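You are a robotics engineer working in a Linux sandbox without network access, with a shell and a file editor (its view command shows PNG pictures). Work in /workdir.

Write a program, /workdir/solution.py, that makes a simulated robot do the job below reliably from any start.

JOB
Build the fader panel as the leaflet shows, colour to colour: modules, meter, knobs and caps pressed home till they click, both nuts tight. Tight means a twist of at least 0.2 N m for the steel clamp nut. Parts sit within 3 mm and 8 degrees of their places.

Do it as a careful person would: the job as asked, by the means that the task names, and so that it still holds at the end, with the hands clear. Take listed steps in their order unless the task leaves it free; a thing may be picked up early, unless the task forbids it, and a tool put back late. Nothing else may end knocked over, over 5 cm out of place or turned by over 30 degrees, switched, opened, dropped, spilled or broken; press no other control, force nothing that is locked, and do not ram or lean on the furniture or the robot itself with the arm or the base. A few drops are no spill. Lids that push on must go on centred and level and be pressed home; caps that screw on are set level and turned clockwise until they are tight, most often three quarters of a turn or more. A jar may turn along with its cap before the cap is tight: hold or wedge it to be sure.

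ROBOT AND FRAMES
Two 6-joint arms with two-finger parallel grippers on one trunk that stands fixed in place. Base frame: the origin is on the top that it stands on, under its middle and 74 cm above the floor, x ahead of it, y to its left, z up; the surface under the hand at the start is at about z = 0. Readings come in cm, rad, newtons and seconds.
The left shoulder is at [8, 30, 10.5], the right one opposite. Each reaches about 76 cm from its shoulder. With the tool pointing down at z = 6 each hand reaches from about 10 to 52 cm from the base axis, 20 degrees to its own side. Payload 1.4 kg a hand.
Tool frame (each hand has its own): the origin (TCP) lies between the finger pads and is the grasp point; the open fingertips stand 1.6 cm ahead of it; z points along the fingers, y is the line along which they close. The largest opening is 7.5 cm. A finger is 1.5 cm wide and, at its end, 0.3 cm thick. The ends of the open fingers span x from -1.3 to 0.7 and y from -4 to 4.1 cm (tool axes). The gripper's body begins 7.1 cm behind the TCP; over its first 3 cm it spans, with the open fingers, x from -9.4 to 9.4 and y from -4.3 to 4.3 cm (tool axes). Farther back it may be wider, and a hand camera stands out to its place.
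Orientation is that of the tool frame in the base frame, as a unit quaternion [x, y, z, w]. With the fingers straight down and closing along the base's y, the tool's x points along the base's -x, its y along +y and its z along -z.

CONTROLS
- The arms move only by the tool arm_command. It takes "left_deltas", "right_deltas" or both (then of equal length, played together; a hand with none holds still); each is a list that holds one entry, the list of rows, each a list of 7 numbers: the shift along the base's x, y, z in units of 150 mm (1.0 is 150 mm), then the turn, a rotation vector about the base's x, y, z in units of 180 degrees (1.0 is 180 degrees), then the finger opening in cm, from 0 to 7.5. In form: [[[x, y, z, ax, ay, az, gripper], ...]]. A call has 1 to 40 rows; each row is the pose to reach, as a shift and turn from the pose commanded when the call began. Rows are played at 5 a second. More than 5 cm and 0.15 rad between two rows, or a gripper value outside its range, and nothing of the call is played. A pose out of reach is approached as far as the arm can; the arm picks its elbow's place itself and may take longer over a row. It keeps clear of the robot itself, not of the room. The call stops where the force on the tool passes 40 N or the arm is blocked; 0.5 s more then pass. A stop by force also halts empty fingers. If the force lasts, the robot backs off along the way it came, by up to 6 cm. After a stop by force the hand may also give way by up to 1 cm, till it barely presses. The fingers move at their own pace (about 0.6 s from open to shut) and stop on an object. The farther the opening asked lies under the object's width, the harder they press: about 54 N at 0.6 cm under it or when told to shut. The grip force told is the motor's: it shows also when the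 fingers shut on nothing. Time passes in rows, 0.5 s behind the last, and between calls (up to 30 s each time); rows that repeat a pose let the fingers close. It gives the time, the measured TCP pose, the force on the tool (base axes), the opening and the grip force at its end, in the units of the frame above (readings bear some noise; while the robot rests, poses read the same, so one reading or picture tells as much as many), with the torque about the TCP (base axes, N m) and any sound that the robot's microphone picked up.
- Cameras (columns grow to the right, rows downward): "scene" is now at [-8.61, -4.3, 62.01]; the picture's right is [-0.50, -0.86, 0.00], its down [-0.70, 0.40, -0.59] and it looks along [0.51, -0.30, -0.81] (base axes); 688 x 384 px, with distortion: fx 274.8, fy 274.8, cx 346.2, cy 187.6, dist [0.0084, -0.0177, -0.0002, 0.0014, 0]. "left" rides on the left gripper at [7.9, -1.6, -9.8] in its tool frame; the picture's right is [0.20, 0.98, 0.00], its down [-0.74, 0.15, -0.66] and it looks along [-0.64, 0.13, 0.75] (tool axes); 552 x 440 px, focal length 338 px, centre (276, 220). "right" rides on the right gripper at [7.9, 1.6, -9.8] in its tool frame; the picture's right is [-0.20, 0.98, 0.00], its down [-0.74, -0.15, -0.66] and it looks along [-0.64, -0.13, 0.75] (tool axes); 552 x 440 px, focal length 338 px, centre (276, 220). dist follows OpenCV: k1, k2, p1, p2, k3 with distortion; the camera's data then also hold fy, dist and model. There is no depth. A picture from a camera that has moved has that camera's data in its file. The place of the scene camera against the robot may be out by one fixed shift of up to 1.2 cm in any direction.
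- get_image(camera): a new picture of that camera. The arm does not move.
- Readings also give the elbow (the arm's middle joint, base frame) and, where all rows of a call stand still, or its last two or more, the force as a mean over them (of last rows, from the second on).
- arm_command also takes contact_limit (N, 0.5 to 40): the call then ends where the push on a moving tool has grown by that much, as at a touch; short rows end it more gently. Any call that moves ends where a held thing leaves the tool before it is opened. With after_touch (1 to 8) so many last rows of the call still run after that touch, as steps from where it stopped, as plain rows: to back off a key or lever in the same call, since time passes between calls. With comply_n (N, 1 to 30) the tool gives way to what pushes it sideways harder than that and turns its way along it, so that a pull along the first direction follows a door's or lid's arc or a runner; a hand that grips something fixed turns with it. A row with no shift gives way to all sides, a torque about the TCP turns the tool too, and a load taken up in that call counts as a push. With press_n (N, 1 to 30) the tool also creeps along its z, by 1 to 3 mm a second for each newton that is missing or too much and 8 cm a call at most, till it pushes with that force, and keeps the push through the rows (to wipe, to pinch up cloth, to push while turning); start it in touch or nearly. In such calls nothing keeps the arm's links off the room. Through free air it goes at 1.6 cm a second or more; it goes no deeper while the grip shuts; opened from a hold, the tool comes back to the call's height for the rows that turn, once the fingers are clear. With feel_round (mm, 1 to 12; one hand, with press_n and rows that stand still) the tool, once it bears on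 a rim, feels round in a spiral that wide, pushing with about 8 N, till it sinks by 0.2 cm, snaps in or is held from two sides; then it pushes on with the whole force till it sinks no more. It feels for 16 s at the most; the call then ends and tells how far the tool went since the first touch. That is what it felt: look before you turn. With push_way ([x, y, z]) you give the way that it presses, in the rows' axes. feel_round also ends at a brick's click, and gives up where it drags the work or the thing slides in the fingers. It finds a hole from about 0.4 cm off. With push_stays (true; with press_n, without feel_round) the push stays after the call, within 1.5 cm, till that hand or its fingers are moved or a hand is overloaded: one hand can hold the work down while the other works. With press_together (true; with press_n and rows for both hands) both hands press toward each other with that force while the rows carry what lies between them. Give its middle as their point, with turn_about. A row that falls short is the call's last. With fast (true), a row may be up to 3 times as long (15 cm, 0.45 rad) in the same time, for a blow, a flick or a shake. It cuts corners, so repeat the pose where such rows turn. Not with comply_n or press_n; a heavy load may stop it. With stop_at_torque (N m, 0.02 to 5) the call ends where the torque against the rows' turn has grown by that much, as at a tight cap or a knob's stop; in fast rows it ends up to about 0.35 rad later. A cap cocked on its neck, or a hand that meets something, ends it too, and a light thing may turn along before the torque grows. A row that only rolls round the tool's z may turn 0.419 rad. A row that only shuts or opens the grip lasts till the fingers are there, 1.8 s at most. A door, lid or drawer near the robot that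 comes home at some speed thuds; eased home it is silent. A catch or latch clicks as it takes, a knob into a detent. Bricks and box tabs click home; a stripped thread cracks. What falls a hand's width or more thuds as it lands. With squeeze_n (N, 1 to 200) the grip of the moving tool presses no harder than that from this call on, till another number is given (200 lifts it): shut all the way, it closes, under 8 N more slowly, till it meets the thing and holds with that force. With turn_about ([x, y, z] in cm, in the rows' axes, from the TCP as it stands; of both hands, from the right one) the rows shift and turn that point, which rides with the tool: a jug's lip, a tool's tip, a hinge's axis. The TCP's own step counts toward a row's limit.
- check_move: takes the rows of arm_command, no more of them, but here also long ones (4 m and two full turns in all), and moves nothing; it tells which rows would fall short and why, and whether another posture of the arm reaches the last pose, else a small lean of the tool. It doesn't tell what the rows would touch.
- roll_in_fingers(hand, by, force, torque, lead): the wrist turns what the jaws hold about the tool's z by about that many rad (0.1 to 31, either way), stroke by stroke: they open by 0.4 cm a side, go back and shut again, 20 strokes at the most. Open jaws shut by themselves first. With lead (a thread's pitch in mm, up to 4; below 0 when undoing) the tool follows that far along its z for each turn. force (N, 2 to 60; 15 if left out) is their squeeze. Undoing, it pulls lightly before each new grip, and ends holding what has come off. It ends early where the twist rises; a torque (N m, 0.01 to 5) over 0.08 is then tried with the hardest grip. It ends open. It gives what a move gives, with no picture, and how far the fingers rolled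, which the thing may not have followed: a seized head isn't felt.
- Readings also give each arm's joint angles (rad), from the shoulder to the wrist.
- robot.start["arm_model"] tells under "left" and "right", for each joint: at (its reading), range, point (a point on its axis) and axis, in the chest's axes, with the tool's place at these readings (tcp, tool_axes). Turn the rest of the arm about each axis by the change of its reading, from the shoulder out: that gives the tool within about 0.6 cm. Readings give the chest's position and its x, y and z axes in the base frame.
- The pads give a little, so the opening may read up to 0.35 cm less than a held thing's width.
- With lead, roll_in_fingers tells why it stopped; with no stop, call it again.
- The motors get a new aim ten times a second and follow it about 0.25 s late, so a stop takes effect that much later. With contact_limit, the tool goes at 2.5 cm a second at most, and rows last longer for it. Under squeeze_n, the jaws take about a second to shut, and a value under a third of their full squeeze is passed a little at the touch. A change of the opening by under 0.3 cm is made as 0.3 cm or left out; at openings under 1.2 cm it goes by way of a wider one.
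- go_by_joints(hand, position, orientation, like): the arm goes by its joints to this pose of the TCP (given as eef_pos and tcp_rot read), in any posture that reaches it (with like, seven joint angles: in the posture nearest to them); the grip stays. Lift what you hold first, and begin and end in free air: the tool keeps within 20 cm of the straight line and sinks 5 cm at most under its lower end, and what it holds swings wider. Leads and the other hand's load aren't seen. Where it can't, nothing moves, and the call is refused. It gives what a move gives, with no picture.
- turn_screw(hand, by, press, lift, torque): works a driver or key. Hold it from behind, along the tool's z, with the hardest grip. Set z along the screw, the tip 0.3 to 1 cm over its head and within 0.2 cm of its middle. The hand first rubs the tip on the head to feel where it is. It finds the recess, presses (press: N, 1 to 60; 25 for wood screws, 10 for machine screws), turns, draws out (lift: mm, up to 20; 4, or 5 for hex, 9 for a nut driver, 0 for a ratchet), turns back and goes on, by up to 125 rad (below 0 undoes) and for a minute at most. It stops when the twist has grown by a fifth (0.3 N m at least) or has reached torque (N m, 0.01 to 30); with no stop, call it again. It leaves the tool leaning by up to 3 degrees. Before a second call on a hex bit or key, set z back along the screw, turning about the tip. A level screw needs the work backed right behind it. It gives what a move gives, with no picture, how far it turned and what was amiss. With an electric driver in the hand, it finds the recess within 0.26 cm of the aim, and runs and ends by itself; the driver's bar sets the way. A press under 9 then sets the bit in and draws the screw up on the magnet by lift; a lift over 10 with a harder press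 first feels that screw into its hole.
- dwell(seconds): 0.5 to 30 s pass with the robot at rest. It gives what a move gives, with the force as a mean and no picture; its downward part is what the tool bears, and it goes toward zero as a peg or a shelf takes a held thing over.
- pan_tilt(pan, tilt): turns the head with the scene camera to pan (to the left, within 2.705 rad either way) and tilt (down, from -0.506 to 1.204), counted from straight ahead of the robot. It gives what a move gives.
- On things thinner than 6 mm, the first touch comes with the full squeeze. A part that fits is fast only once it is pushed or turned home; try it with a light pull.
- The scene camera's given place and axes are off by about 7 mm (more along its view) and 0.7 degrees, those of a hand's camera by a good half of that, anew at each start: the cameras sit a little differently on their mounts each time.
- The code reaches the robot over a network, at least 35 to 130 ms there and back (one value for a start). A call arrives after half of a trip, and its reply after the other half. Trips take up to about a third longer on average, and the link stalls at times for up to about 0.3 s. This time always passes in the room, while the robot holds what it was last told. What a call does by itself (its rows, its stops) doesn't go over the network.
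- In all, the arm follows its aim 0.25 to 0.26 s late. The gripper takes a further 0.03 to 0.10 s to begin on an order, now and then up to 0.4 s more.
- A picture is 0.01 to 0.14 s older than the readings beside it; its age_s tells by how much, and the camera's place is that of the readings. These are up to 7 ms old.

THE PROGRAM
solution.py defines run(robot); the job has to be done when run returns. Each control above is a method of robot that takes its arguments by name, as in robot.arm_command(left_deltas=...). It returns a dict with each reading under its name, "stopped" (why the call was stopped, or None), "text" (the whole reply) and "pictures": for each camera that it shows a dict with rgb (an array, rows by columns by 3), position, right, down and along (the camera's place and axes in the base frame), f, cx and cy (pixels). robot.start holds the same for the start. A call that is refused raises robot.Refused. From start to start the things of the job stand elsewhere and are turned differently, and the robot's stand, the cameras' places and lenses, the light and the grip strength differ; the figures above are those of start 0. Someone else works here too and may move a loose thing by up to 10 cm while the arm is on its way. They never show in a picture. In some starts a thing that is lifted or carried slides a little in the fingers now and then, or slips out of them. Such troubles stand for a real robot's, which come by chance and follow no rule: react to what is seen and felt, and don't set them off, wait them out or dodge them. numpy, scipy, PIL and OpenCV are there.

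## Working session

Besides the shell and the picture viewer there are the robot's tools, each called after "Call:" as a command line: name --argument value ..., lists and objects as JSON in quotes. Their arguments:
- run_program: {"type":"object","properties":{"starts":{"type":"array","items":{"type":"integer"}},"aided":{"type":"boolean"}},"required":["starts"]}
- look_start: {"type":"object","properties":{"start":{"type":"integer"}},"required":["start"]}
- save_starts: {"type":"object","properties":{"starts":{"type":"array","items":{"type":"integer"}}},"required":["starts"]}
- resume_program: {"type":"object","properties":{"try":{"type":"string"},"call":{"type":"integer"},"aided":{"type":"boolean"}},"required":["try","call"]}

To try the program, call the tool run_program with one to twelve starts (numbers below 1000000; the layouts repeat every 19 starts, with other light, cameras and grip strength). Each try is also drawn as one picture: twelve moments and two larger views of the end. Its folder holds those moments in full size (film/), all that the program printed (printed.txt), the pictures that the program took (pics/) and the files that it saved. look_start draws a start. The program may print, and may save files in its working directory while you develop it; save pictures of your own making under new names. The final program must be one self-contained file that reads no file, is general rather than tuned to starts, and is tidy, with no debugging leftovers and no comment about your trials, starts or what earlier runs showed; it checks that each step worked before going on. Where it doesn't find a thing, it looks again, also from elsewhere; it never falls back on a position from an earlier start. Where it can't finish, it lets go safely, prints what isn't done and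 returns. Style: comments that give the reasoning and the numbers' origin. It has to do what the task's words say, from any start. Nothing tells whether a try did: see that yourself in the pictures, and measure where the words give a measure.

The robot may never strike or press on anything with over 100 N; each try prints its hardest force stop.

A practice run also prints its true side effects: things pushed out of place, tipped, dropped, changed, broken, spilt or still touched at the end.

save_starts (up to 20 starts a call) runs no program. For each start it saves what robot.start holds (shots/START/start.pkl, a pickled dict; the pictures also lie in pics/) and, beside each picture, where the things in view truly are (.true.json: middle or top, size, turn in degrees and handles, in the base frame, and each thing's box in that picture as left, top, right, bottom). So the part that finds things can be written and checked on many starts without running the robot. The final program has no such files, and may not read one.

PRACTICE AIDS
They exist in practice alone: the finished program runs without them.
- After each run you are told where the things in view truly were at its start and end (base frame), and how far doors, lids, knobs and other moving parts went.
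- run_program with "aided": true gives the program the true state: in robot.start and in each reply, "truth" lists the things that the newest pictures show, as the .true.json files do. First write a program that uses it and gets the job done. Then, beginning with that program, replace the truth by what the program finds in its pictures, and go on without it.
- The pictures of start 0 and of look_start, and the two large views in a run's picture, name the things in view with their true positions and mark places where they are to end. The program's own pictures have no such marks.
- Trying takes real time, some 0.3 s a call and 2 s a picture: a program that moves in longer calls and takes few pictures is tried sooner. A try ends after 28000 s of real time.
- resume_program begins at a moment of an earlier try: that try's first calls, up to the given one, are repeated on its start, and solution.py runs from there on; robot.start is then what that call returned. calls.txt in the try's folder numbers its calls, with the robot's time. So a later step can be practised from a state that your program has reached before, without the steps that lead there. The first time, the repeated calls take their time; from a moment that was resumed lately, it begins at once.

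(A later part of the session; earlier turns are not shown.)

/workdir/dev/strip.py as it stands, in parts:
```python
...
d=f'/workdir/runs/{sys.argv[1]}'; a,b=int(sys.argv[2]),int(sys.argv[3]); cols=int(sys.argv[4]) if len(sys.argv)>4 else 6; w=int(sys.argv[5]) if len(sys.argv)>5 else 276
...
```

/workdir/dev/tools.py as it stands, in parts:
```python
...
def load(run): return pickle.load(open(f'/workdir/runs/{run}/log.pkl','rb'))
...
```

```bash
cd /workdir; sed -n 280,395p src/f_find.py; cat dev/stub.py; cat dev/drive.py; cat dev/strip.py
```

```text
        self.console, self.leaflet, self.room = console, leaflet, room_solids(console, leaflet)
        self.frame = CONSOLE.moved(console)
        self.things, self.leads, self.casts = [], [], {}
        self.rebuild()
        self.blocks = [box_solid((14.5, y - 0.5, MAT), (18.7, y + 0.5, BLOCKS - 0.1)).moved(console) for y in (4, -8)]
        self.last_seen = {}
        self.missed = None  # (kind, colour, home) of the part that is being searched for
        cells = apply(console, self.GRID)
        cells[:, 2] = self.ground(cells) + 1
        self.cells = cells[np.all([s.clearance(cells) > 0.5 for s in self.room[2:] + self.frame.solids], axis=0)]

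    def solids(self, but=None):
        return self.frame.solids + [s for t in self.things if t is not but for s in t.solids]

    def seat(self, thing, T):
        """Notes that a thing is home, or with None that it isn't after all."""
        self.things = [t for t in self.things if t is not thing] + [thing] * (T is not None)
        thing.pose, thing.seated, thing.views = T, T is not None, []
        self.rebuild()

    def rebuild(self):
        """Gathers the console and the parts that are home: built in its own frame, standing in the base frame."""
        # A nut's height is what has to be measured, so it only counts as hiding things.
        shapes = [(t.kind, t.shape.moved(inverse(self.console) @ t.pose)) for t in self.things if t.seated]
        self.built = Shape.joined([CONSOLE] + [shape for kind, shape in shapes if kind is not NUT])
        self.built.solids += [solid for kind, shape in shapes if kind is NUT for solid in shape.solids]
        self.standing = [solid.moved(self.console) for solid in self.built.solids]

    def clearance(self, points):
        """Each point's distance from the console and what is home in it."""
        return np.min([solid.clearance(points) for solid in self.standing], axis=0)

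    def coats(self, colour):
        """The corners of all that has this colour and is no loose cap."""
        paint = self.frame.paint + [(apply(t.pose, corners), coat) for t in self.things
                                    if t.seated or t.kind is MODULE for corners, coat in t.shape.paint]
        return [corners for corners, coat in paint if coat == colour]

    def ground(self, points):
        """The height of table or board under points."""
        return MAT * self.over(BOARD, points)

    def over(self, bounds, points):
        return inside(bounds, apply(inverse(self.console), points))

    def levels(self, picture, pixel, height):
        """The surfaces on which a thing may lie if this pixel shows a point that far above it."""
        found = [z for z in (0.0, MAT) if z in self.ground(picture.on_level(pixel, z + height) + 0.8 * self.AROUND)]
        for z in (DECK, PANEL) + TOPS:
            point = picture.on_level(pixel, z + height)
            if self.over(CONSOLE_TOP, point) and (z not in TOPS or self.clearance(point - (height + 0.5) * EZ) < 0.4):
                found.append(z)
        return found

    def balance(self, picture):
        """Takes the picture's colour cast from the bare table and board."""
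        points = apply(self.console, self.GRID)
        points[:, 2] = self.ground(points)
        points = points[picture.shows(points + 0.3 * EZ, self.room[2:] + self.solids())]
        if len(points) > 12:
            hues = chroma(picture.sample(picture.pixel(points)[None])[0])
            self.casts[picture.name] = np.median(hues - np.outer(points[:, 2] / MAT, BOARD_HUE), axis=0)
        picture.cast = self.casts.get(picture.name, np.zeros(2))

    def screens(self, picture, but=None):
        """The known solids, in the camera's frame."""
        back = inverse(picture.camera)
        return [solid.moved(back) for solid in self.room[1:2] + self.solids(but)]

    def judge(self, picture, thing, screens, shift=0.3, twist=8 * DEG):
        """Fits a thing to a picture, which sets its pose and doubt; False if too little of it is in view."""
        back, sight = inverse(picture.camera), thing.middle - picture.camera[:3, 3]
        distance, tilt = np.linalg.norm(sight), (0.5 if thing.flat else 12) * DEG
        height = max(0.12 if thing.flat else 0.2, 0.006 * distance)
        covariance = spread(back @ pose(thing.middle), (shift, shift, height), (tilt, tilt, twist))
        fit = Fit(picture, thing.shape, back @ thing.rested(), covariance, screens)
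        if fit.count < max(15, 0.35 * len(Edges(picture, thing.shape, fit.T, anywhere=True))):
            return False
        thing.pose, thing.fit = thing.kind.plain(picture.camera @ fit.T), fit
        # Of two that fit alike, the more usual way of lying is to win.
        over = thing.kind is not NUT and thing.pose[2, 2] < -0.5
        rarity = 0.2 * thing.kind.small if not thing.flat else 0 if thing.upright else 0.18 if over else 0.06
        thing.doubt = 1 - fit.support + 0.01 * fit.strain ** 2 + rarity
        if thing.kind in CAPS:
            among = screens if thing.level >= DECK else []
            thing.doubt += misfit(picture, thing, self.coats(thing.colour), among) - 0.4 * (1 - fit.support)
        if distance > 22:
            # From afar, the level that it lies on tells more about its distance than its size does.
            sunk = thing.pose[2, 3] - thing.rested()[2, 3]
            thing.pose = shifted(thing.pose, -sight * sunk / min(sight[2], -0.3 * distance))
        if thing.kind.small and thing.level <= MAT:
            thing.doubt += min(0.3, 0.5 * self.absurdity(thing))
        thing.doubt += np.clip(-0.3 - self.clearance(apply(thing.pose, thing.kind.points)).min(), 0, 0.4)
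        if thing.kind is BAR:
            shadow = apply(thing.pose, BAR.points) * (1, 1, 0) + 1.3 * EZ
            borne = all(block.clearance(shadow).min() < 0.3 for block in self.blocks)
            thing.doubt += 0.15 * (borne != (thing.level == BLOCKS))
        return True

    def absurdity(self, thing):
        """By how much (cm), beyond the usual error, a small part is in the board or lacks its support."""
        board = self.room[1]
        if thing.level == MAT:
            beyond = board.clearance(thing.middle * (1, 1, 0))
            return max(0.0, beyond - 0.2) + 0.3 * (not thing.flat)
        gap_ = board.clearance(apply(thing.pose, thing.shape.point)).min()
        return max(0.0, -gap_ - 0.2) + max(0.0, gap_ - 0.4) * (not thing.flat)

    def identify(self, picture, pixel, kinds, colour, screens):
        """Things, the likeliest first, whose mark the pixel may show: upright, lying or leaning."""
        found = []
        for stage, enough in enumerate((0.22, 0.3, 0)):
            for kind in kinds:
                steps = 48 if kind.small else 180
                groups = ([turned(np.eye(3), 1 if kind.turns == 24 else steps)],
                          [rotation(OVER)[None]] if kind is NUT else [turned(R, steps) for R in kind.rests[1:]],
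import os; os.environ['OPENBLAS_NUM_THREADS']='1'
import sys; sys.path[:0]=['/workdir/dev','/workdir/src']
from drive import run
import sys; sys.path[:0]=['/workdir/dev','/workdir/src']
from j_job import *
import base, pickle, traceback, json, copyreg, os
np.set_printoptions(precision=2,suppress=True,linewidth=200,legacy='1.25')
def extra(r): return [l for l in r['text'].split('\n') if not l.startswith(('left_','right_','left joints','right joints','chest','head ','time','stops so far','stopped in'))]
KINDS={k.name:k for k in (MODULE,METER,BAR,NUT,KNOB,FADER,KEY)}
class P(pickle.Pickler):
    def persistent_id(s,o):
        if isinstance(o,Kind): return ('kind',o.name)
        if isinstance(o,Rec): return ('robot',)
        if isinstance(o,Picture): return ('pic',o.camera)
        if isinstance(o,(Shape,Fit)): return ('none',)
class U(pickle.Unpickler):
    def find_class(s,m,n): return super().find_class('j_job' if m=='i_job' else m,n)
    def persistent_load(s,p): return KINDS[p[1]] if p[0]=='kind' else s.robot if p[0]=='robot' else None
def load_snap(path,R=None):
    u=U(open(path,'rb')); u.robot=R; job=u.load(); B=job.bench; B.frame=CONSOLE.moved(B.console)
    for t in B.things: t.shape=t.kind.shapes[t.colour]; t.views=[]
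    for t in B.things:
        if t.seated and t.kind is not NUT: t.pose[2,3]=t.kind.seat
    B.rebuild()
    if not hasattr(B,'leaflet'): B.leaflet=(-30,20)
    if not hasattr(B,'leaflet'): B.leaflet=(-30,20)
    N=Bench(B.console,B.leaflet); B.blocks=N.blocks
    if len(N.cells)!=len(B.cells): B.cells=N.cells; job.views={}
    B.room=room_solids(B.console,B.leaflet,flat_pose(*(sum(a.model.value[Calibration.FOOT][:2] for a in job.arms)*0.4),0))
    B.missed=getattr(B,'missed',None); job.shunned=getattr(job,'shunned',[])
    if not hasattr(job.planner,'failed'): job.planner.failed=[]
    for s in getattr(job,'nuts',[]): s.turns=getattr(s,'turns',0)
    for a in job.arms:
        if a.load: a.load.thing.shape=a.load.thing.kind.shapes[a.load.thing.colour]
    if not hasattr(job,'done'):
        job.farther={}; job.nuts=[]; job.tight=False; job.done=set()
        for a in job.arms: a.clicks=0; del a.model.sightings[12:]
        for st in STEPS:
            for p in st:
                if any(t.seated and t.kind is p[0] and t.colour==p[1] for t in B.things): job.done.add(p)
    return job
class Rec:
    def __init__(s,robot,n=0): s.r=robot; s.start=robot.start; s.Refused=robot.Refused; s.n=n; s.truth={}; s.t=0; base.REC=s
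    def snapshot(s,job,name):
        keep=[a.reply for a in job.arms]
        for a in job.arms: a.reply={k:v for k,v in a.reply.items() if k!='pictures'}
        with open(f'snap_{s.n}.pkl','wb') as f: P(f).dump(job)
        say('=====',name,'cpu',round(time.process_time()))
        if name==open('/workdir/dev/stop.txt').read().strip(): raise Trouble('dev stop')
    def __getattr__(s,name):
        f=getattr(s.r,name)
        def g(**kw):
            s.n+=1; r=f(**kw); s.t=r.get('time_s',s.t)
            for t in r.get('truth') or []: s.truth[t['name']]=t
            if name=='get_image' and 'heard' in r['text']+str(r.keys()): say('   ! picture heard',r.get('heard'))
            if name not in('get_image','check_move') and (extra(r) or r['stopped']): say('   !',name,r['stopped'],extra(r))
            return r
        return g
_look=Scout.look
def look(self,arm,*a,**k):
    p=_look(self,arm,*a,**k)
    with open('looks.pkl','ab') as f: pickle.dump(dict(n=self.robot.n,hand=arm.hand,camera=p.camera,mount=arm.model.mount,opening=arm.opening,anchored=p.anchored,console=self.bench.console,q=arm.q,force=arm.force,
        load=arm.load and (arm.load.thing.kind.name,arm.load.thing.colour,arm.load.hold,arm.load.usual),things=[(t.kind.name,t.colour,t.pose,t.seated,t.doubt) for t in self.bench.things]),f)
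    return p
Scout.look=look
_cmd=Arm.command
def command(self,aims,free=True,**o):
    rec=dict(n=self.robot.n,hand=self.hand,aim0=self.aim.copy(),q0=self.q.copy(),side0=self.side.copy(),aims=np.array(aims),free=free,known=self.aim_known,leads=self.leads.copy(),t0=self.robot.t,o=o)
    r=_cmd(self,aims,free,**o); rec.update(q1=self.q.copy(),t1=self.robot.t,force=self.force,tau=self.chain.weight_torque(self.q),stopped=r['stopped'])
    with open('moves.pkl','ab') as f: pickle.dump(rec,f)
    return r
Arm.command=command
def run(robot):
    R=Rec(robot)
    if robot.start['time_s']<1: job=Job(R)
    else:
        run,n,*rest=open('/workdir/dev/resume.txt').read().split(); R.n=int(n); job=load_snap(f'/workdir/runs/{run}/snap_{n}.pkl',R)
        if rest:
            import importlib; Job.work=importlib.import_module(rest[0]).experiment
    try:
        try: job.work()
        except Trouble as t: say('STOPPED',t,traceback.format_exc()); print('STOPPED',t)
        job.withdraw()
        say('UNDONE',job.undone(),'cpu',round(time.process_time())); print('UNDONE',job.undone())
    except Exception: say(traceback.format_exc()); print(traceback.format_exc()[-600:])
"""strip.py RUN a b [cols] [w]: the hand pictures of calls a..b, rotated"""
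import sys,glob,cv2,numpy as np,re
d=f'/workdir/runs/{sys.argv[1]}'; a,b=int(sys.argv[2]),int(sys.argv[3]); cols=int(sys.argv[4]) if len(sys.argv)>4 else 6; w=int(sys.argv[5]) if len(sys.argv)>5 else 276
T={int(l.split()[0]):l.split()[1] for l in open(d+'/calls.txt') if l[0].isdigit()}
P=sorted((int(p.split('/')[-1].split('_')[0]),p) for p in glob.glob(d+'/pics/*.png')); tiles=[]
for n,p in P:
    if a<=n<=b:
        t=cv2.resize(cv2.rotate(cv2.imread(p),cv2.ROTATE_180),(w,w*440//552),interpolation=cv2.INTER_AREA); cv2.putText(t,f'{n} {p.split("_")[-1][0]} {T.get(n)}',(3,14),0,0.5,(0,255,255),1); tiles.append(t)
while len(tiles)%cols: tiles.append(tiles[0]*0)
cv2.imwrite('/workdir/view/a.png',np.vstack([np.hstack(tiles[i:i+cols]) for i in range(0,len(tiles),cols)])); print(len(tiles))
```

```bash
cd /workdir; ls runs/048_start65/pics | tr '\n' ' ' | tail -c 1500; echo; sed -n 440,620p runs/048_start65/calls.txt | cut -c1-130
```

```text
ight.json 375_right.png 379_right.json 379_right.png 384_right.json 384_right.png 389_right.json 389_right.png 392_right.json 392_right.png 396_right.json 396_right.png 399_right.json 399_right.png 405_right.json 405_right.png 408_right.json 408_right.png 413_right.json 413_right.png 419_right.json 419_right.png 421_right.json 421_right.png 424_right.json 424_right.png 428_right.json 428_right.png 435_left.json 435_left.png 445_left.json 445_left.png 454_left.json 454_left.png 464_left.json 464_left.png 473_left.json 473_left.png 483_left.json 483_left.png 492_left.json 492_left.png 501_left.json 501_left.png 511_left.json 511_left.png 520_left.json 520_left.png 529_left.json 529_left.png 539_left.json 539_left.png 548_left.json 548_left.png 557_left.json 557_left.png 571_right.json 571_right.png 574_right.json 574_right.png 579_left.json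 579_left.png 585_right.json 585_right.png 591_left.json 591_left.png 596_right.json 596_right.png 599_right.json 599_right.png 602_right.json 602_right.png 606_right.json 606_right.png 610_right.json 610_right.png 613_right.json 613_right.png 616_right.json 616_right.png 619_right.json 619_right.png 622_right.json 622_right.png 626_right.json 626_right.png 630_right.json 630_right.png 634_right.json 634_right.png 637_right.json 637_right.png 640_right.json 640_right.png 643_right.json 643_right.png 646_right.json 646_right.png 649_right.json 649_right.png 653_right.json 653_right.png 656_right.json 656_right.png 659_right.json 659_right.png 
440 644.9 s arm_command
441 645.9 s arm_command
442 647.7 s arm_command
443 648.8 s dwell
444 649.9 s dwell
445 650.0 s get_image
446 650.9 s arm_command
447 651.7 s arm_command
448 653.9 s arm_command
449 655.9 s arm_command
450 656.9 s arm_command
451 658.7 s arm_command
452 659.8 s dwell
453 660.9 s dwell
454 661.0 s get_image
455 661.9 s arm_command
456 662.7 s arm_command
457 665.2 s arm_command
458 667.0 s arm_command
459 668.0 s arm_command
460 669.8 s arm_command
461 670.9 s dwell
462 672.0 s dwell
463 672.1 s get_image
464 673.0 s arm_command
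465 673.9 s arm_command
466 676.1 s arm_command
467 678.2 s arm_command
468 679.4 s arm_command
469 681.3 s arm_command
470 682.4 s dwell
471 683.5 s dwell
472 683.6 s get_image
473 684.5 s arm_command
474 685.3 s arm_command
475 687.5 s arm_command
476 689.3 s arm_command
477 690.3 s arm_command
478 692.1 s arm_command
479 693.2 s dwell
480 694.3 s dwell
481 694.4 s get_image
482 695.3 s arm_command
483 696.1 s arm_command
484 698.3 s arm_command
485 700.3 s arm_command
486 701.3 s arm_command
487 703.2 s arm_command
488 704.3 s dwell
489 705.4 s dwell
490 705.5 s get_image
491 706.4 s arm_command
492 707.2 s arm_command
493 709.4 s arm_command
494 711.2 s arm_command
495 712.2 s arm_command
496 714.0 s arm_command
497 715.1 s dwell
498 716.2 s dwell
499 716.3 s get_image
500 717.2 s arm_command
501 718.0 s arm_command
502 720.4 s arm_command
503 722.2 s arm_command
504 723.2 s arm_command
505 725.0 s arm_command
506 726.1 s dwell
507 727.2 s dwell
508 727.3 s get_image
509 728.2 s arm_command
510 729.0 s arm_command
511 731.2 s arm_command
512 733.2 s arm_command
513 734.1 s go_by_joints
514 735.1 s arm_command
515 736.7 s arm_command
516 737.8 s dwell
517 745.8 s arm_command
518 746.9 s dwell
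519 752.5 s arm_command
520 753.6 s dwell
521 753.7 s get_image
522 759.3 s arm_command
523 760.4 s dwell
524 760.5 s get_image
525 768.0 s arm_command
526 769.1 s dwell
527 774.1 s arm_command
528 775.2 s dwell
529 775.3 s get_image
530 781.0 s arm_command
531 782.1 s dwell
532 786.1 s arm_command
533 787.2 s dwell
534 787.3 s get_image
535 791.6 s arm_command
536 792.7 s dwell
537 793.8 s dwell
538 798.1 s arm_command
539 799.2 s dwell
540 799.2 s get_image
541 804.0 s arm_command
542 805.1 s dwell
543 808.8 s arm_command
544 809.9 s dwell
545 810.0 s get_image
546 815.3 s arm_command
547 816.4 s dwell
548 816.4 s get_image
549 818.8 s arm_command
550 819.9 s dwell
551 820.0 s get_image
552 822.8 s arm_command
553 823.9 s dwell
554 825.0 s dwell
555 825.2 s get_image
556 829.9 s arm_command
557 831.0 s dwell
558 831.1 s get_image
559 836.7 s arm_command
560 837.8 s dwell
561 837.9 s get_image
562 842.7 s arm_command
563 843.8 s dwell
564 843.9 s get_image
565 849.8 s arm_command
566 850.9 s dwell
567 851.0 s get_image
568 859.7 s arm_command
569 860.8 s dwell
570 860.9 s get_image
571 869.8 s arm_command
572 871.6 s arm_command
573 872.7 s dwell
574 872.8 s get_image
575 879.3 s arm_command
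576 880.4 s dwell
577 880.5 s get_image
578 887.0 s arm_command
579 888.0 s dwell
580 889.1 s dwell
581 889.2 s get_image
582 893.8 s arm_command
583 894.9 s dwell
584 895.0 s get_image
585 898.7 s arm_command
586 899.8 s dwell
587 899.9 s get_image
588 907.1 s arm_command
589 908.2 s dwell
590 908.3 s get_image
591 913.3 s arm_command
592 914.4 s dwell
593 914.5 s get_image
594 922.3 s arm_command
595 923.4 s dwell
596 923.5 s get_image
597 927.8 s arm_command
598 928.9 s dwell
599 929.0 s get_image
600 932.5 s arm_command
601 933.6 s dwell
602 933.7 s get_image
603 938.8 s arm_command
604 939.8 s dwell
605 939.9 s get_image
606 976.1 s arm_command
607 977.2 s dwell
```

```bash
cd /workdir; python dev/strip.py 048_start65 300 436 6 276
```

```text
36
```

View /workdir/view/a.png

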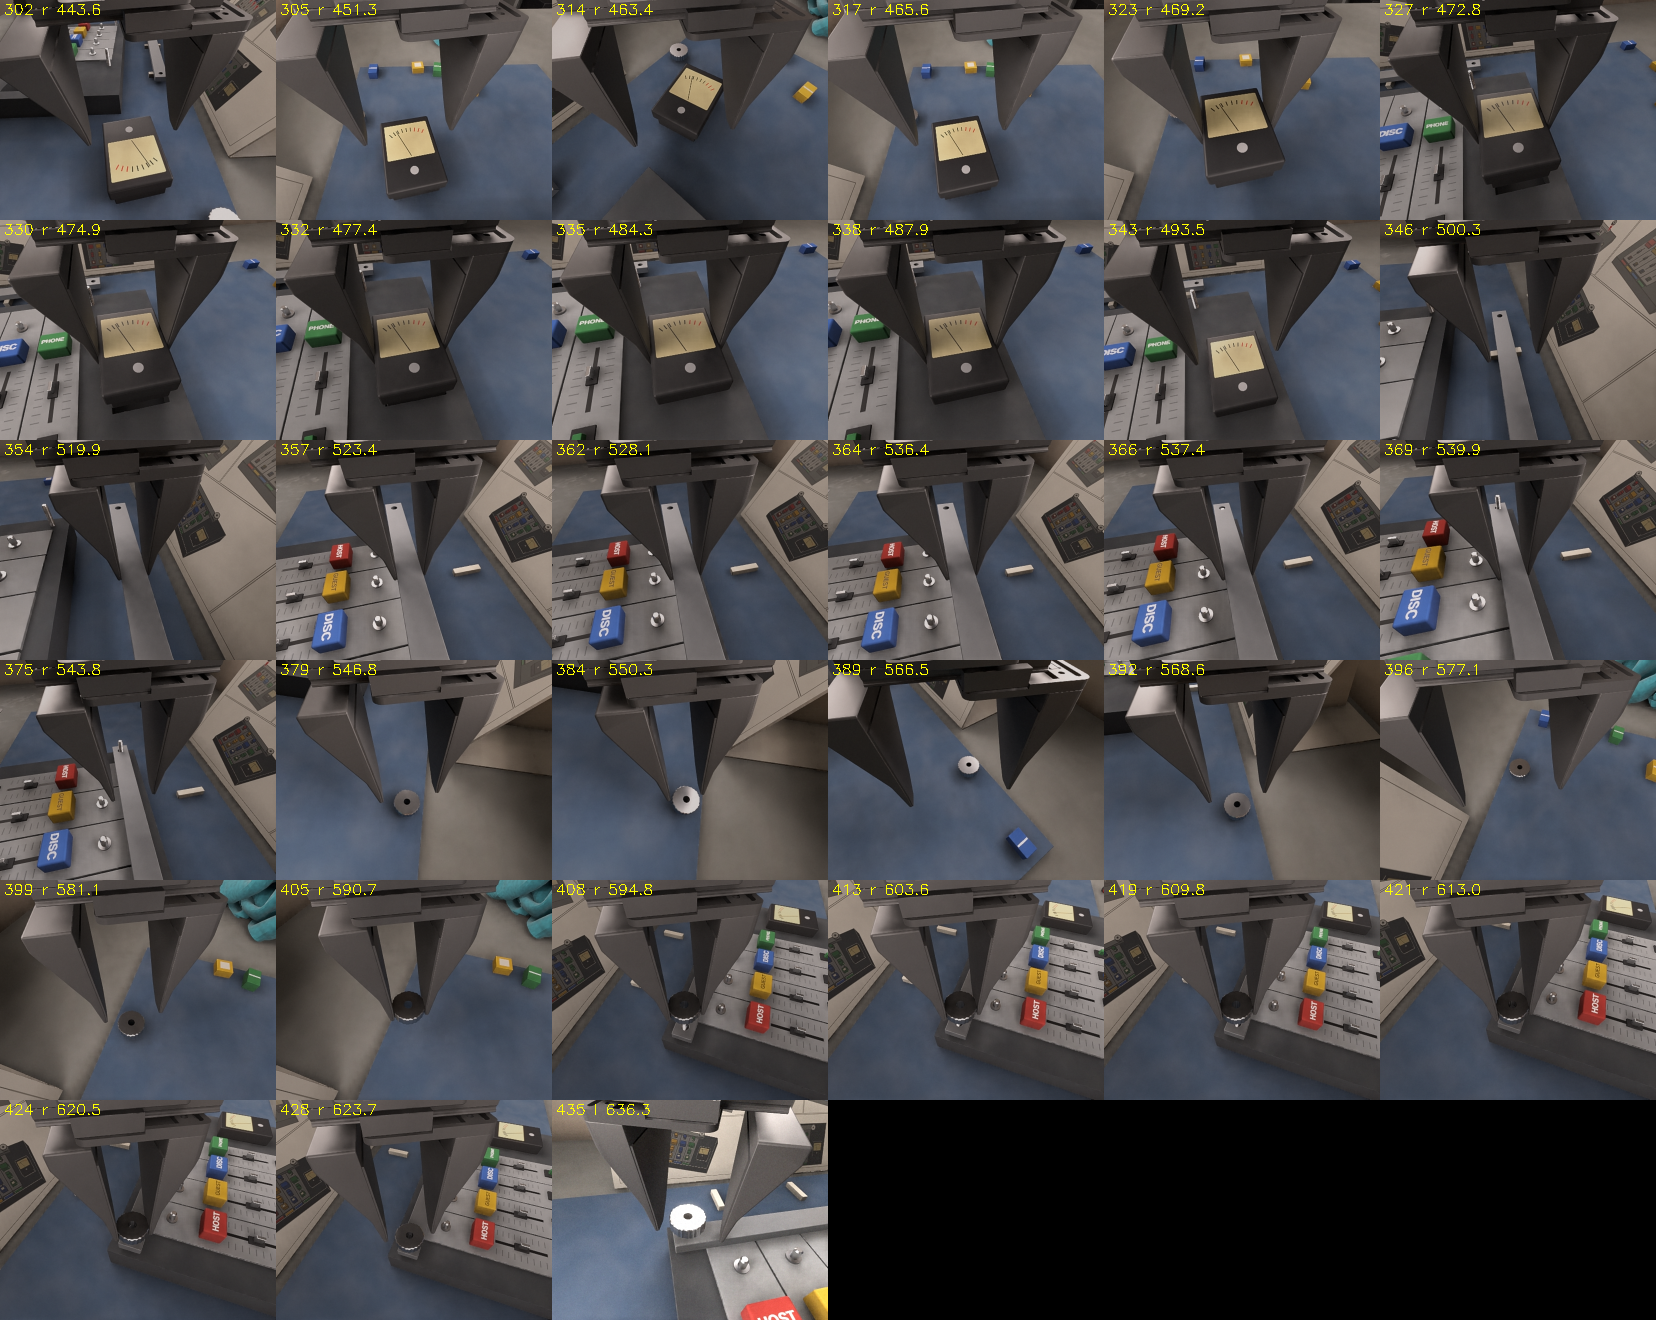

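```bash
cd /workdir; python dev/strip.py 048_start65 557 610 4 414; python - <<'E'
import json,glob,numpy as np
for n in (379,384,389,392,396,571,574,579,585,591,596,599,602,606,610):
    f=glob.glob(f'/workdir/runs/048_start65/pics/{n}_*.json')[0]; d=json.load(open(f))
    p=np.array(d['position']); a=np.array(d['along']); t=(1-p[2])/a[2]
    print(n,f.split('_')[-1],p.round(1),(p+t*a).round(1))
E
ls runs/048_start65; 
```

```text
12
379 right.json [ 47.7 -40.4  18.7] [ 49.2 -29.8   1. ]
384 right.json [ 47.5 -40.5  17.8] [ 49.  -30.4   1. ]
389 right.json [ 40.3 -43.7  18.7] [ 48.6 -34.2   1. ]
392 right.json [ 46.7 -41.2  17.4] [ 50.3 -29.3   1. ]
396 right.json [ 45.  -23.5  19.5] [ 50.  -34.3   1. ]
571 right.json [ 38.4 -53.7  18.8] [ 46.3 -46.1   1. ]
574 right.json [ 45.1 -28.3  17.8] [ 45.3 -10.3   1. ]
579 left.json [36.5 39.4 18.5] [45.6 35.2  1. ]
585 right.json [ 49.8 -36.   19.3] [ 46.4 -46.2   1. ]
591 left.json [44.1 24.1 18.2] [45.3 34.3  1. ]
596 right.json [ 30.2 -36.8  15.5] [ 47.4 -45.9   1. ]
599 right.json [ 46.9 -30.2  40.4] [ 54.3 -56.4   1. ]
602 right.json [ 50.  -20.2  31.2] [ 43.7 -37.1   1. ]
606 right.json [ 47.9 -28.1  30.6] [ 47.3 -46.5   1. ]
610 right.json [ 42.6 -10.9  16.7] [ 54.6 -26.9   1. ]
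calls.txt
film
film.png
pics
printed.txt
solution.py
```

View /workdir/view/a.png

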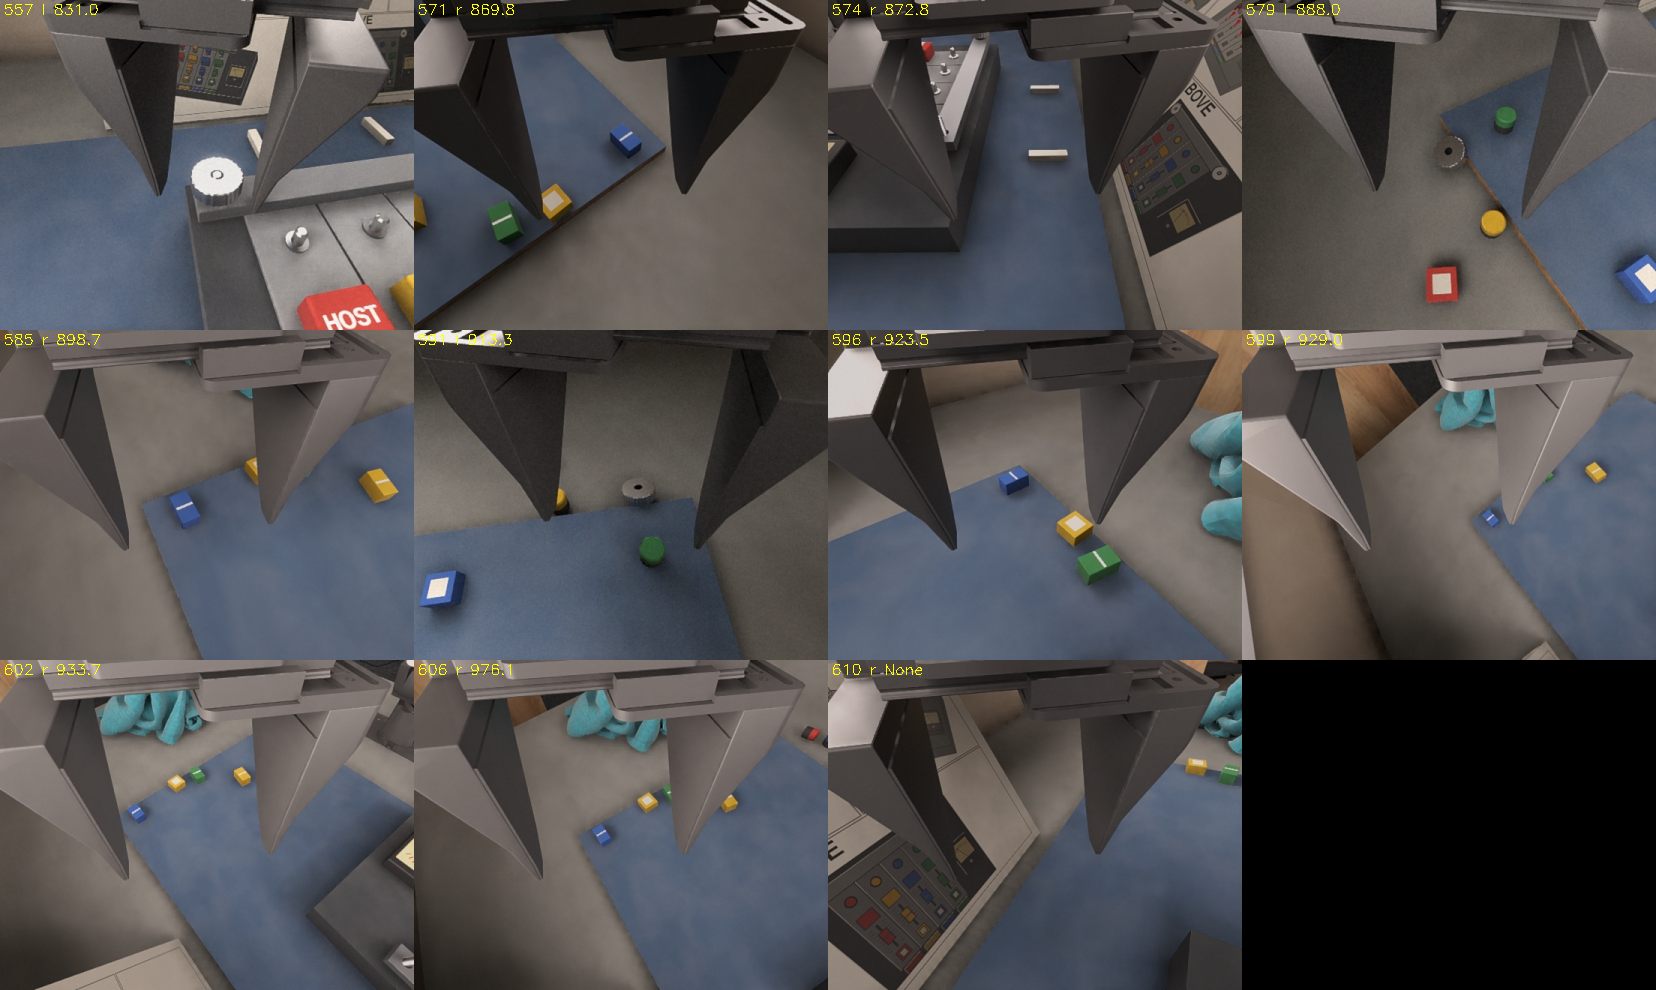

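```bash
cd /workdir; cp dev/stub.py solution.py; cat dev/stop.txt; cat dev/t_replay.py
```

```text
none
"""t_replay.py RUN a b [kind colour] : replays notice() on logged pictures"""
from nutdata import *
import time
run,a,b=sys.argv[1],int(sys.argv[2]),int(sys.argv[3]); kind=KINDS[sys.argv[4]] if len(sys.argv)>4 else NUT; colour=sys.argv[5] if len(sys.argv)>5 else None
L=LK(run); B=None; last=None
for n in sorted(L):
    l=L[n]
    if not a<=n<=b or l['load']: continue
    p=picture(run,n,l); p.l=l
    if B is None:
        B=bench_of(p); B.things=[t for t in B.things if t.seated or not (t.kind is kind and t.colour==colour)]; B.rebuild()
        B.room=room_solids(B.console,(-25.3,19.3))
    have=[t for t in B.all_of(kind,colour) if not t.seated]
    x,y=next((s[2:] for st in STEPS for s in st[::-1] if s[0] is kind and s[1]==colour))
    B.missed=None if have or a==0 else (kind,colour,B.console@flat_pose(x,y,kind.seat))
    t0=time.time(); B.notice(p)
    txt=' | '.join('%s tilt %3.0f yaw %4.0f d%.2f %s v%d%s'%(t.middle.round(1),np.degrees(np.arccos(np.clip(t.pose[2,2],-1,1))),np.degrees(np.arctan2(t.pose[1,2],t.pose[0,2])),t.doubt,'sure' if t.sure else '?',len(t.views),'*%d'%np.linalg.norm(t.middle-p.camera[:3,3]) if p in t.views[:1] else '') for t in B.all_of(kind,colour) if not t.seated)
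    if txt!=last: print(n,'%.1fs'%(time.time()-t0),txt,'leads',len(B.leads))
    last=txt
print('leads',[(p.round().astype(int).tolist()[:2]) for p,w in B.leads if w in (kind,colour or kind)])
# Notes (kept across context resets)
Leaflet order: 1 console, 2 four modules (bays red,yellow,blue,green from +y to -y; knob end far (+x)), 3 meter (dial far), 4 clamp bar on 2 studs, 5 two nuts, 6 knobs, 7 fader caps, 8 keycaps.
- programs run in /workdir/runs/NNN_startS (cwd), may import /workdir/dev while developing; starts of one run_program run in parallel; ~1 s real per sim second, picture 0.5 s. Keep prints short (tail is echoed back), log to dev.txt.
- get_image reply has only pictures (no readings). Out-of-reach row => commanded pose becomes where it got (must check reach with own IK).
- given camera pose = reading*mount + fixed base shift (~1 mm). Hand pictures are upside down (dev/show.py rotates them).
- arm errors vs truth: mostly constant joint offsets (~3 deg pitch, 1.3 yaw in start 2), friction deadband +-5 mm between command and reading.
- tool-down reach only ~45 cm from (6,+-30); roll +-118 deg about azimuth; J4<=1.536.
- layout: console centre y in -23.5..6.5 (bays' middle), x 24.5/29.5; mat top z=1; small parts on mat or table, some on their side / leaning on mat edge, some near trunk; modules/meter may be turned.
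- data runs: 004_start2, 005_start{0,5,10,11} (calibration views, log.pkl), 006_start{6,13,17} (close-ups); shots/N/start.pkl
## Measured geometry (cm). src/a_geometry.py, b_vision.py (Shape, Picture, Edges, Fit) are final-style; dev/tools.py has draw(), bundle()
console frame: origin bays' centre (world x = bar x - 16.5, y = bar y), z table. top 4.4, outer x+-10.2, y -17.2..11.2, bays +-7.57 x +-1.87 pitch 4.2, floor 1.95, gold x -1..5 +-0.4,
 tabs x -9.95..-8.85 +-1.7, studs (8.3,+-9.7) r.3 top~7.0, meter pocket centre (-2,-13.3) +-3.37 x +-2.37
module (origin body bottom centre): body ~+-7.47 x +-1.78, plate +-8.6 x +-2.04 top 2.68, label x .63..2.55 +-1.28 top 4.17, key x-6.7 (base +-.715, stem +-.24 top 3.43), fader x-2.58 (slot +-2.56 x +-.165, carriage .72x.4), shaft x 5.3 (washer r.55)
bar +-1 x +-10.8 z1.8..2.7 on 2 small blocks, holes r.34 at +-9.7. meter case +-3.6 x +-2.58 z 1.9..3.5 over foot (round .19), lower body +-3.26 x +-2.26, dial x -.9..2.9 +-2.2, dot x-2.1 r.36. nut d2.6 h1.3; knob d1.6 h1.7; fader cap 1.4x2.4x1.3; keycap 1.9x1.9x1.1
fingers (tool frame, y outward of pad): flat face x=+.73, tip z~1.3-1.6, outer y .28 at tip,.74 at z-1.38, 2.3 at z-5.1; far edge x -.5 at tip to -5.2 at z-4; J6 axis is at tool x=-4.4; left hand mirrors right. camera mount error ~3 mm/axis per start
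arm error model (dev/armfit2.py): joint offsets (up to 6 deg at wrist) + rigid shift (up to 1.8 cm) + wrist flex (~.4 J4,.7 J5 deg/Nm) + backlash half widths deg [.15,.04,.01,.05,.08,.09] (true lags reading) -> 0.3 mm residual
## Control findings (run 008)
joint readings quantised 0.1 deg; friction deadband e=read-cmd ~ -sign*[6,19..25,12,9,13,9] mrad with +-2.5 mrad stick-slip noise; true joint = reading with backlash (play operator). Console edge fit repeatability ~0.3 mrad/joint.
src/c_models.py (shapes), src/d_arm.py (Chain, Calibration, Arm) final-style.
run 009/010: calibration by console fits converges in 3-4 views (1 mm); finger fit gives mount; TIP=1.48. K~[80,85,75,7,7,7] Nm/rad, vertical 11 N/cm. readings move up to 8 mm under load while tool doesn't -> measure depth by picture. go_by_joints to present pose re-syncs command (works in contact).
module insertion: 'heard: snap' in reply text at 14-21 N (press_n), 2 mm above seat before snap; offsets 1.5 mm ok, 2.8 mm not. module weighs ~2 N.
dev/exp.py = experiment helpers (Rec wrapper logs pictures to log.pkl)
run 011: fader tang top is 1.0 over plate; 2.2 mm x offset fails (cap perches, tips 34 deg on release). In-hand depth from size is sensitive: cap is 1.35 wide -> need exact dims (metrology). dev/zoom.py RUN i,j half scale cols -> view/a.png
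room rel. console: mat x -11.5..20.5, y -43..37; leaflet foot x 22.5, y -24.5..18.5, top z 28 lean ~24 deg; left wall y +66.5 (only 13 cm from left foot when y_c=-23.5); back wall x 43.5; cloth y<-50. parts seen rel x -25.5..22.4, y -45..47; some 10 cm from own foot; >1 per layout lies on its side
left arm: J1,J6 sign -1 (heading=-q1); right arm +1: use chain.sign
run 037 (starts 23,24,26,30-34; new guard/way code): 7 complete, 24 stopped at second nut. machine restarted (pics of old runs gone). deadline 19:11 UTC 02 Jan
037 analysis: start24 = dropped nut probably upside down, taken as upright, slid to the bar, 'lost'. J4 falls short at stretched poses when FOOT shift points outward (true joints = readings + offsets + J^+ shift; true J4 hits 1.57; runs 038/039). guard also has the OTHER arm's foot. lying fader 10 cm from foot needs yaw-skewed picks
run 040 (resume 037_start24 452; pics of upside-down nut, dev/t_nut*.py): collar clearly visible. leaflet stands 4.3 cm further -y in layout 5 -> measure it. dev/ed.py = sub/between helpers; dev/src_037 = sources before these fixes
after 040: nut model two-sided + tell_way_up + slide check; find_leaflet; guard has other foot/arm; Chain.overbend; last-resort picks (aside .7, skews)
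run 041: upside-down nut flipped OK in two regrasps, but on-side nut had doubt ~0.4 (forgotten again and again)
after 041: lying nut allowed doubt .65; stale leads dropped. dev/src_042 = sources of batch 042
run 042 (35,36,37,19,21,27,43,42): 6 complete; 35 (yellow knob at 47.9,10.2 by leaflet), 19 (nut) stopped
042 analysis: (a) phantom yellow knob at y=-84 preferred forever -> bound things to bench, forget unconfirmed; (b) leaning / on-rim nuts badly recognised (L0, L16 start with a leaning nut) ; (c) dropped module rolled 45 deg not found; (d) set_down None when fingertips stick out below part. dev/t_crop.py RUN x,y,z a b
after 042: traces/agreement weighted by visibility; tumbled (CEM); weigh_nut (multi-view lean search); clutter leads; seek_at_home; find split; shunned; set_down drop. dev/t_replay.py RUN a b [kind colour]
run 043 = stub batch (38,54,39,40,41,44,45,46), sources dev/src_043; blocks are fixed sticks at console (16.6, 4 / -8)
run 043 (38,54,39,40,41,44,45,46): 7 complete; 44: slipped knob lay beside the cloth inside my too big cloth box -> tight CLOTH, TABLE bounds. natural drops 0.3/start, 25% of them fatal
dev/stress.py + dev/stub_stress.py (copy to solution.py; run AIDED on old start numbers): every part is dropped once in mid-carry, nuts not screwed. run 044 = first stress batch
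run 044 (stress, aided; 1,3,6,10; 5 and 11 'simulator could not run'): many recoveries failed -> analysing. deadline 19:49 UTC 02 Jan
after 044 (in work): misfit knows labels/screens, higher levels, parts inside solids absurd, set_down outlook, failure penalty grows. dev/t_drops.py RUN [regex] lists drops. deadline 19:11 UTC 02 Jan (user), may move
run 045 = normal stub batch (47-53,55), sources dev/src_045; dev/t_reg.py SRC RUN = recognition regression; t_p46/47 planner cases
```

Call:
run_program --starts '[65]'

```text
start 65: the program ran to its end; ended at 2052 s after 1417 calls; force stops 0; side effects: none; picture: runs/049_start65/film.png
truly, at the start (base frame, cm): module clamp bar middle [46.5, -3.5, 2.3], turned -90.0 degrees; red channel module middle [29.5, -26.5, 3.1], turned -90.0 degrees; red fader cap middle [3.0, 11.0, 0.7], turned 0.0 degrees; red square keycap middle [38.6, 39.6, 0.6], turned -26.0 degrees; yellow channel module middle [29.5, -34.5, 3.1], turned -90.0 degrees; yellow gain knob middle [40.2, 34.8, 0.9], turned 9.0 degrees; yellow fader cap middle [32.1, -39.8, 1.7], turned 171.0 degrees; yellow square keycap middle [40.3, -45.3, 1.6], turned 94.0 degrees; blue channel module middle [29.5, 21.5, 3.1], turned -90.0 degrees; blue fader cap middle [47.7, -44.3, 1.7], turned 1.0 degrees; blue square keycap middle [33.1, 29.1, 1.6], turned -180.0 degrees; green channel module middle [29.5, 13.5, 3.1], turned -90.0 degrees; green gain knob middle [46.6, 29.5, 1.9], turned -94.0 degrees; green fader cap middle [37.0, -44.5, 1.7], turned -9.0 degrees; green square keycap middle [15.8, 13.5, 0.6], turned 73.0 degrees; needle meter middle [45.5, -25.3, 2.8], turned 81.0 degrees
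truly, at the end (base frame, cm): module clamp bar middle [38.3, -3.6, 5.2], turned -90.0 degrees; red channel module middle [30.0, 2.8, 4.1], turned -90.0 degrees; red gain knob middle [35.3, 2.8, 5.8], turned 106.0 degrees; red fader cap middle [27.4, 2.8, 5.6], turned -90.0 degrees; red square keycap middle [23.3, 2.8, 5.5], turned -179.0 degrees; yellow channel module middle [30.0, -1.4, 4.1], turned -90.0 degrees; yellow gain knob middle [35.3, -1.4, 5.8], turned 156.0 degrees; yellow fader cap middle [27.4, -1.4, 5.6], turned -89.0 degrees; yellow square keycap middle [23.3, -1.4, 5.5], turned -180.0 degrees; blue channel module middle [30.0, -5.6, 4.1], turned -90.0 degrees; blue gain knob middle [35.3, -5.6, 5.8], turned 124.0 degrees; blue fader cap middle [27.4, -5.6, 5.6], turned -90.0 degrees; blue square keycap middle [23.3, -5.6, 5.5], turned -1.0 degrees; green channel module middle [30.0, -9.8, 4.1], turned -90.0 degrees; green gain knob middle [35.3, -9.8, 5.8], turned -95.0 degrees; green fader cap middle [27.4, -9.8, 5.6], turned 90.0 degrees
Trying again: the nut has left the fingers
UNDONE []
```

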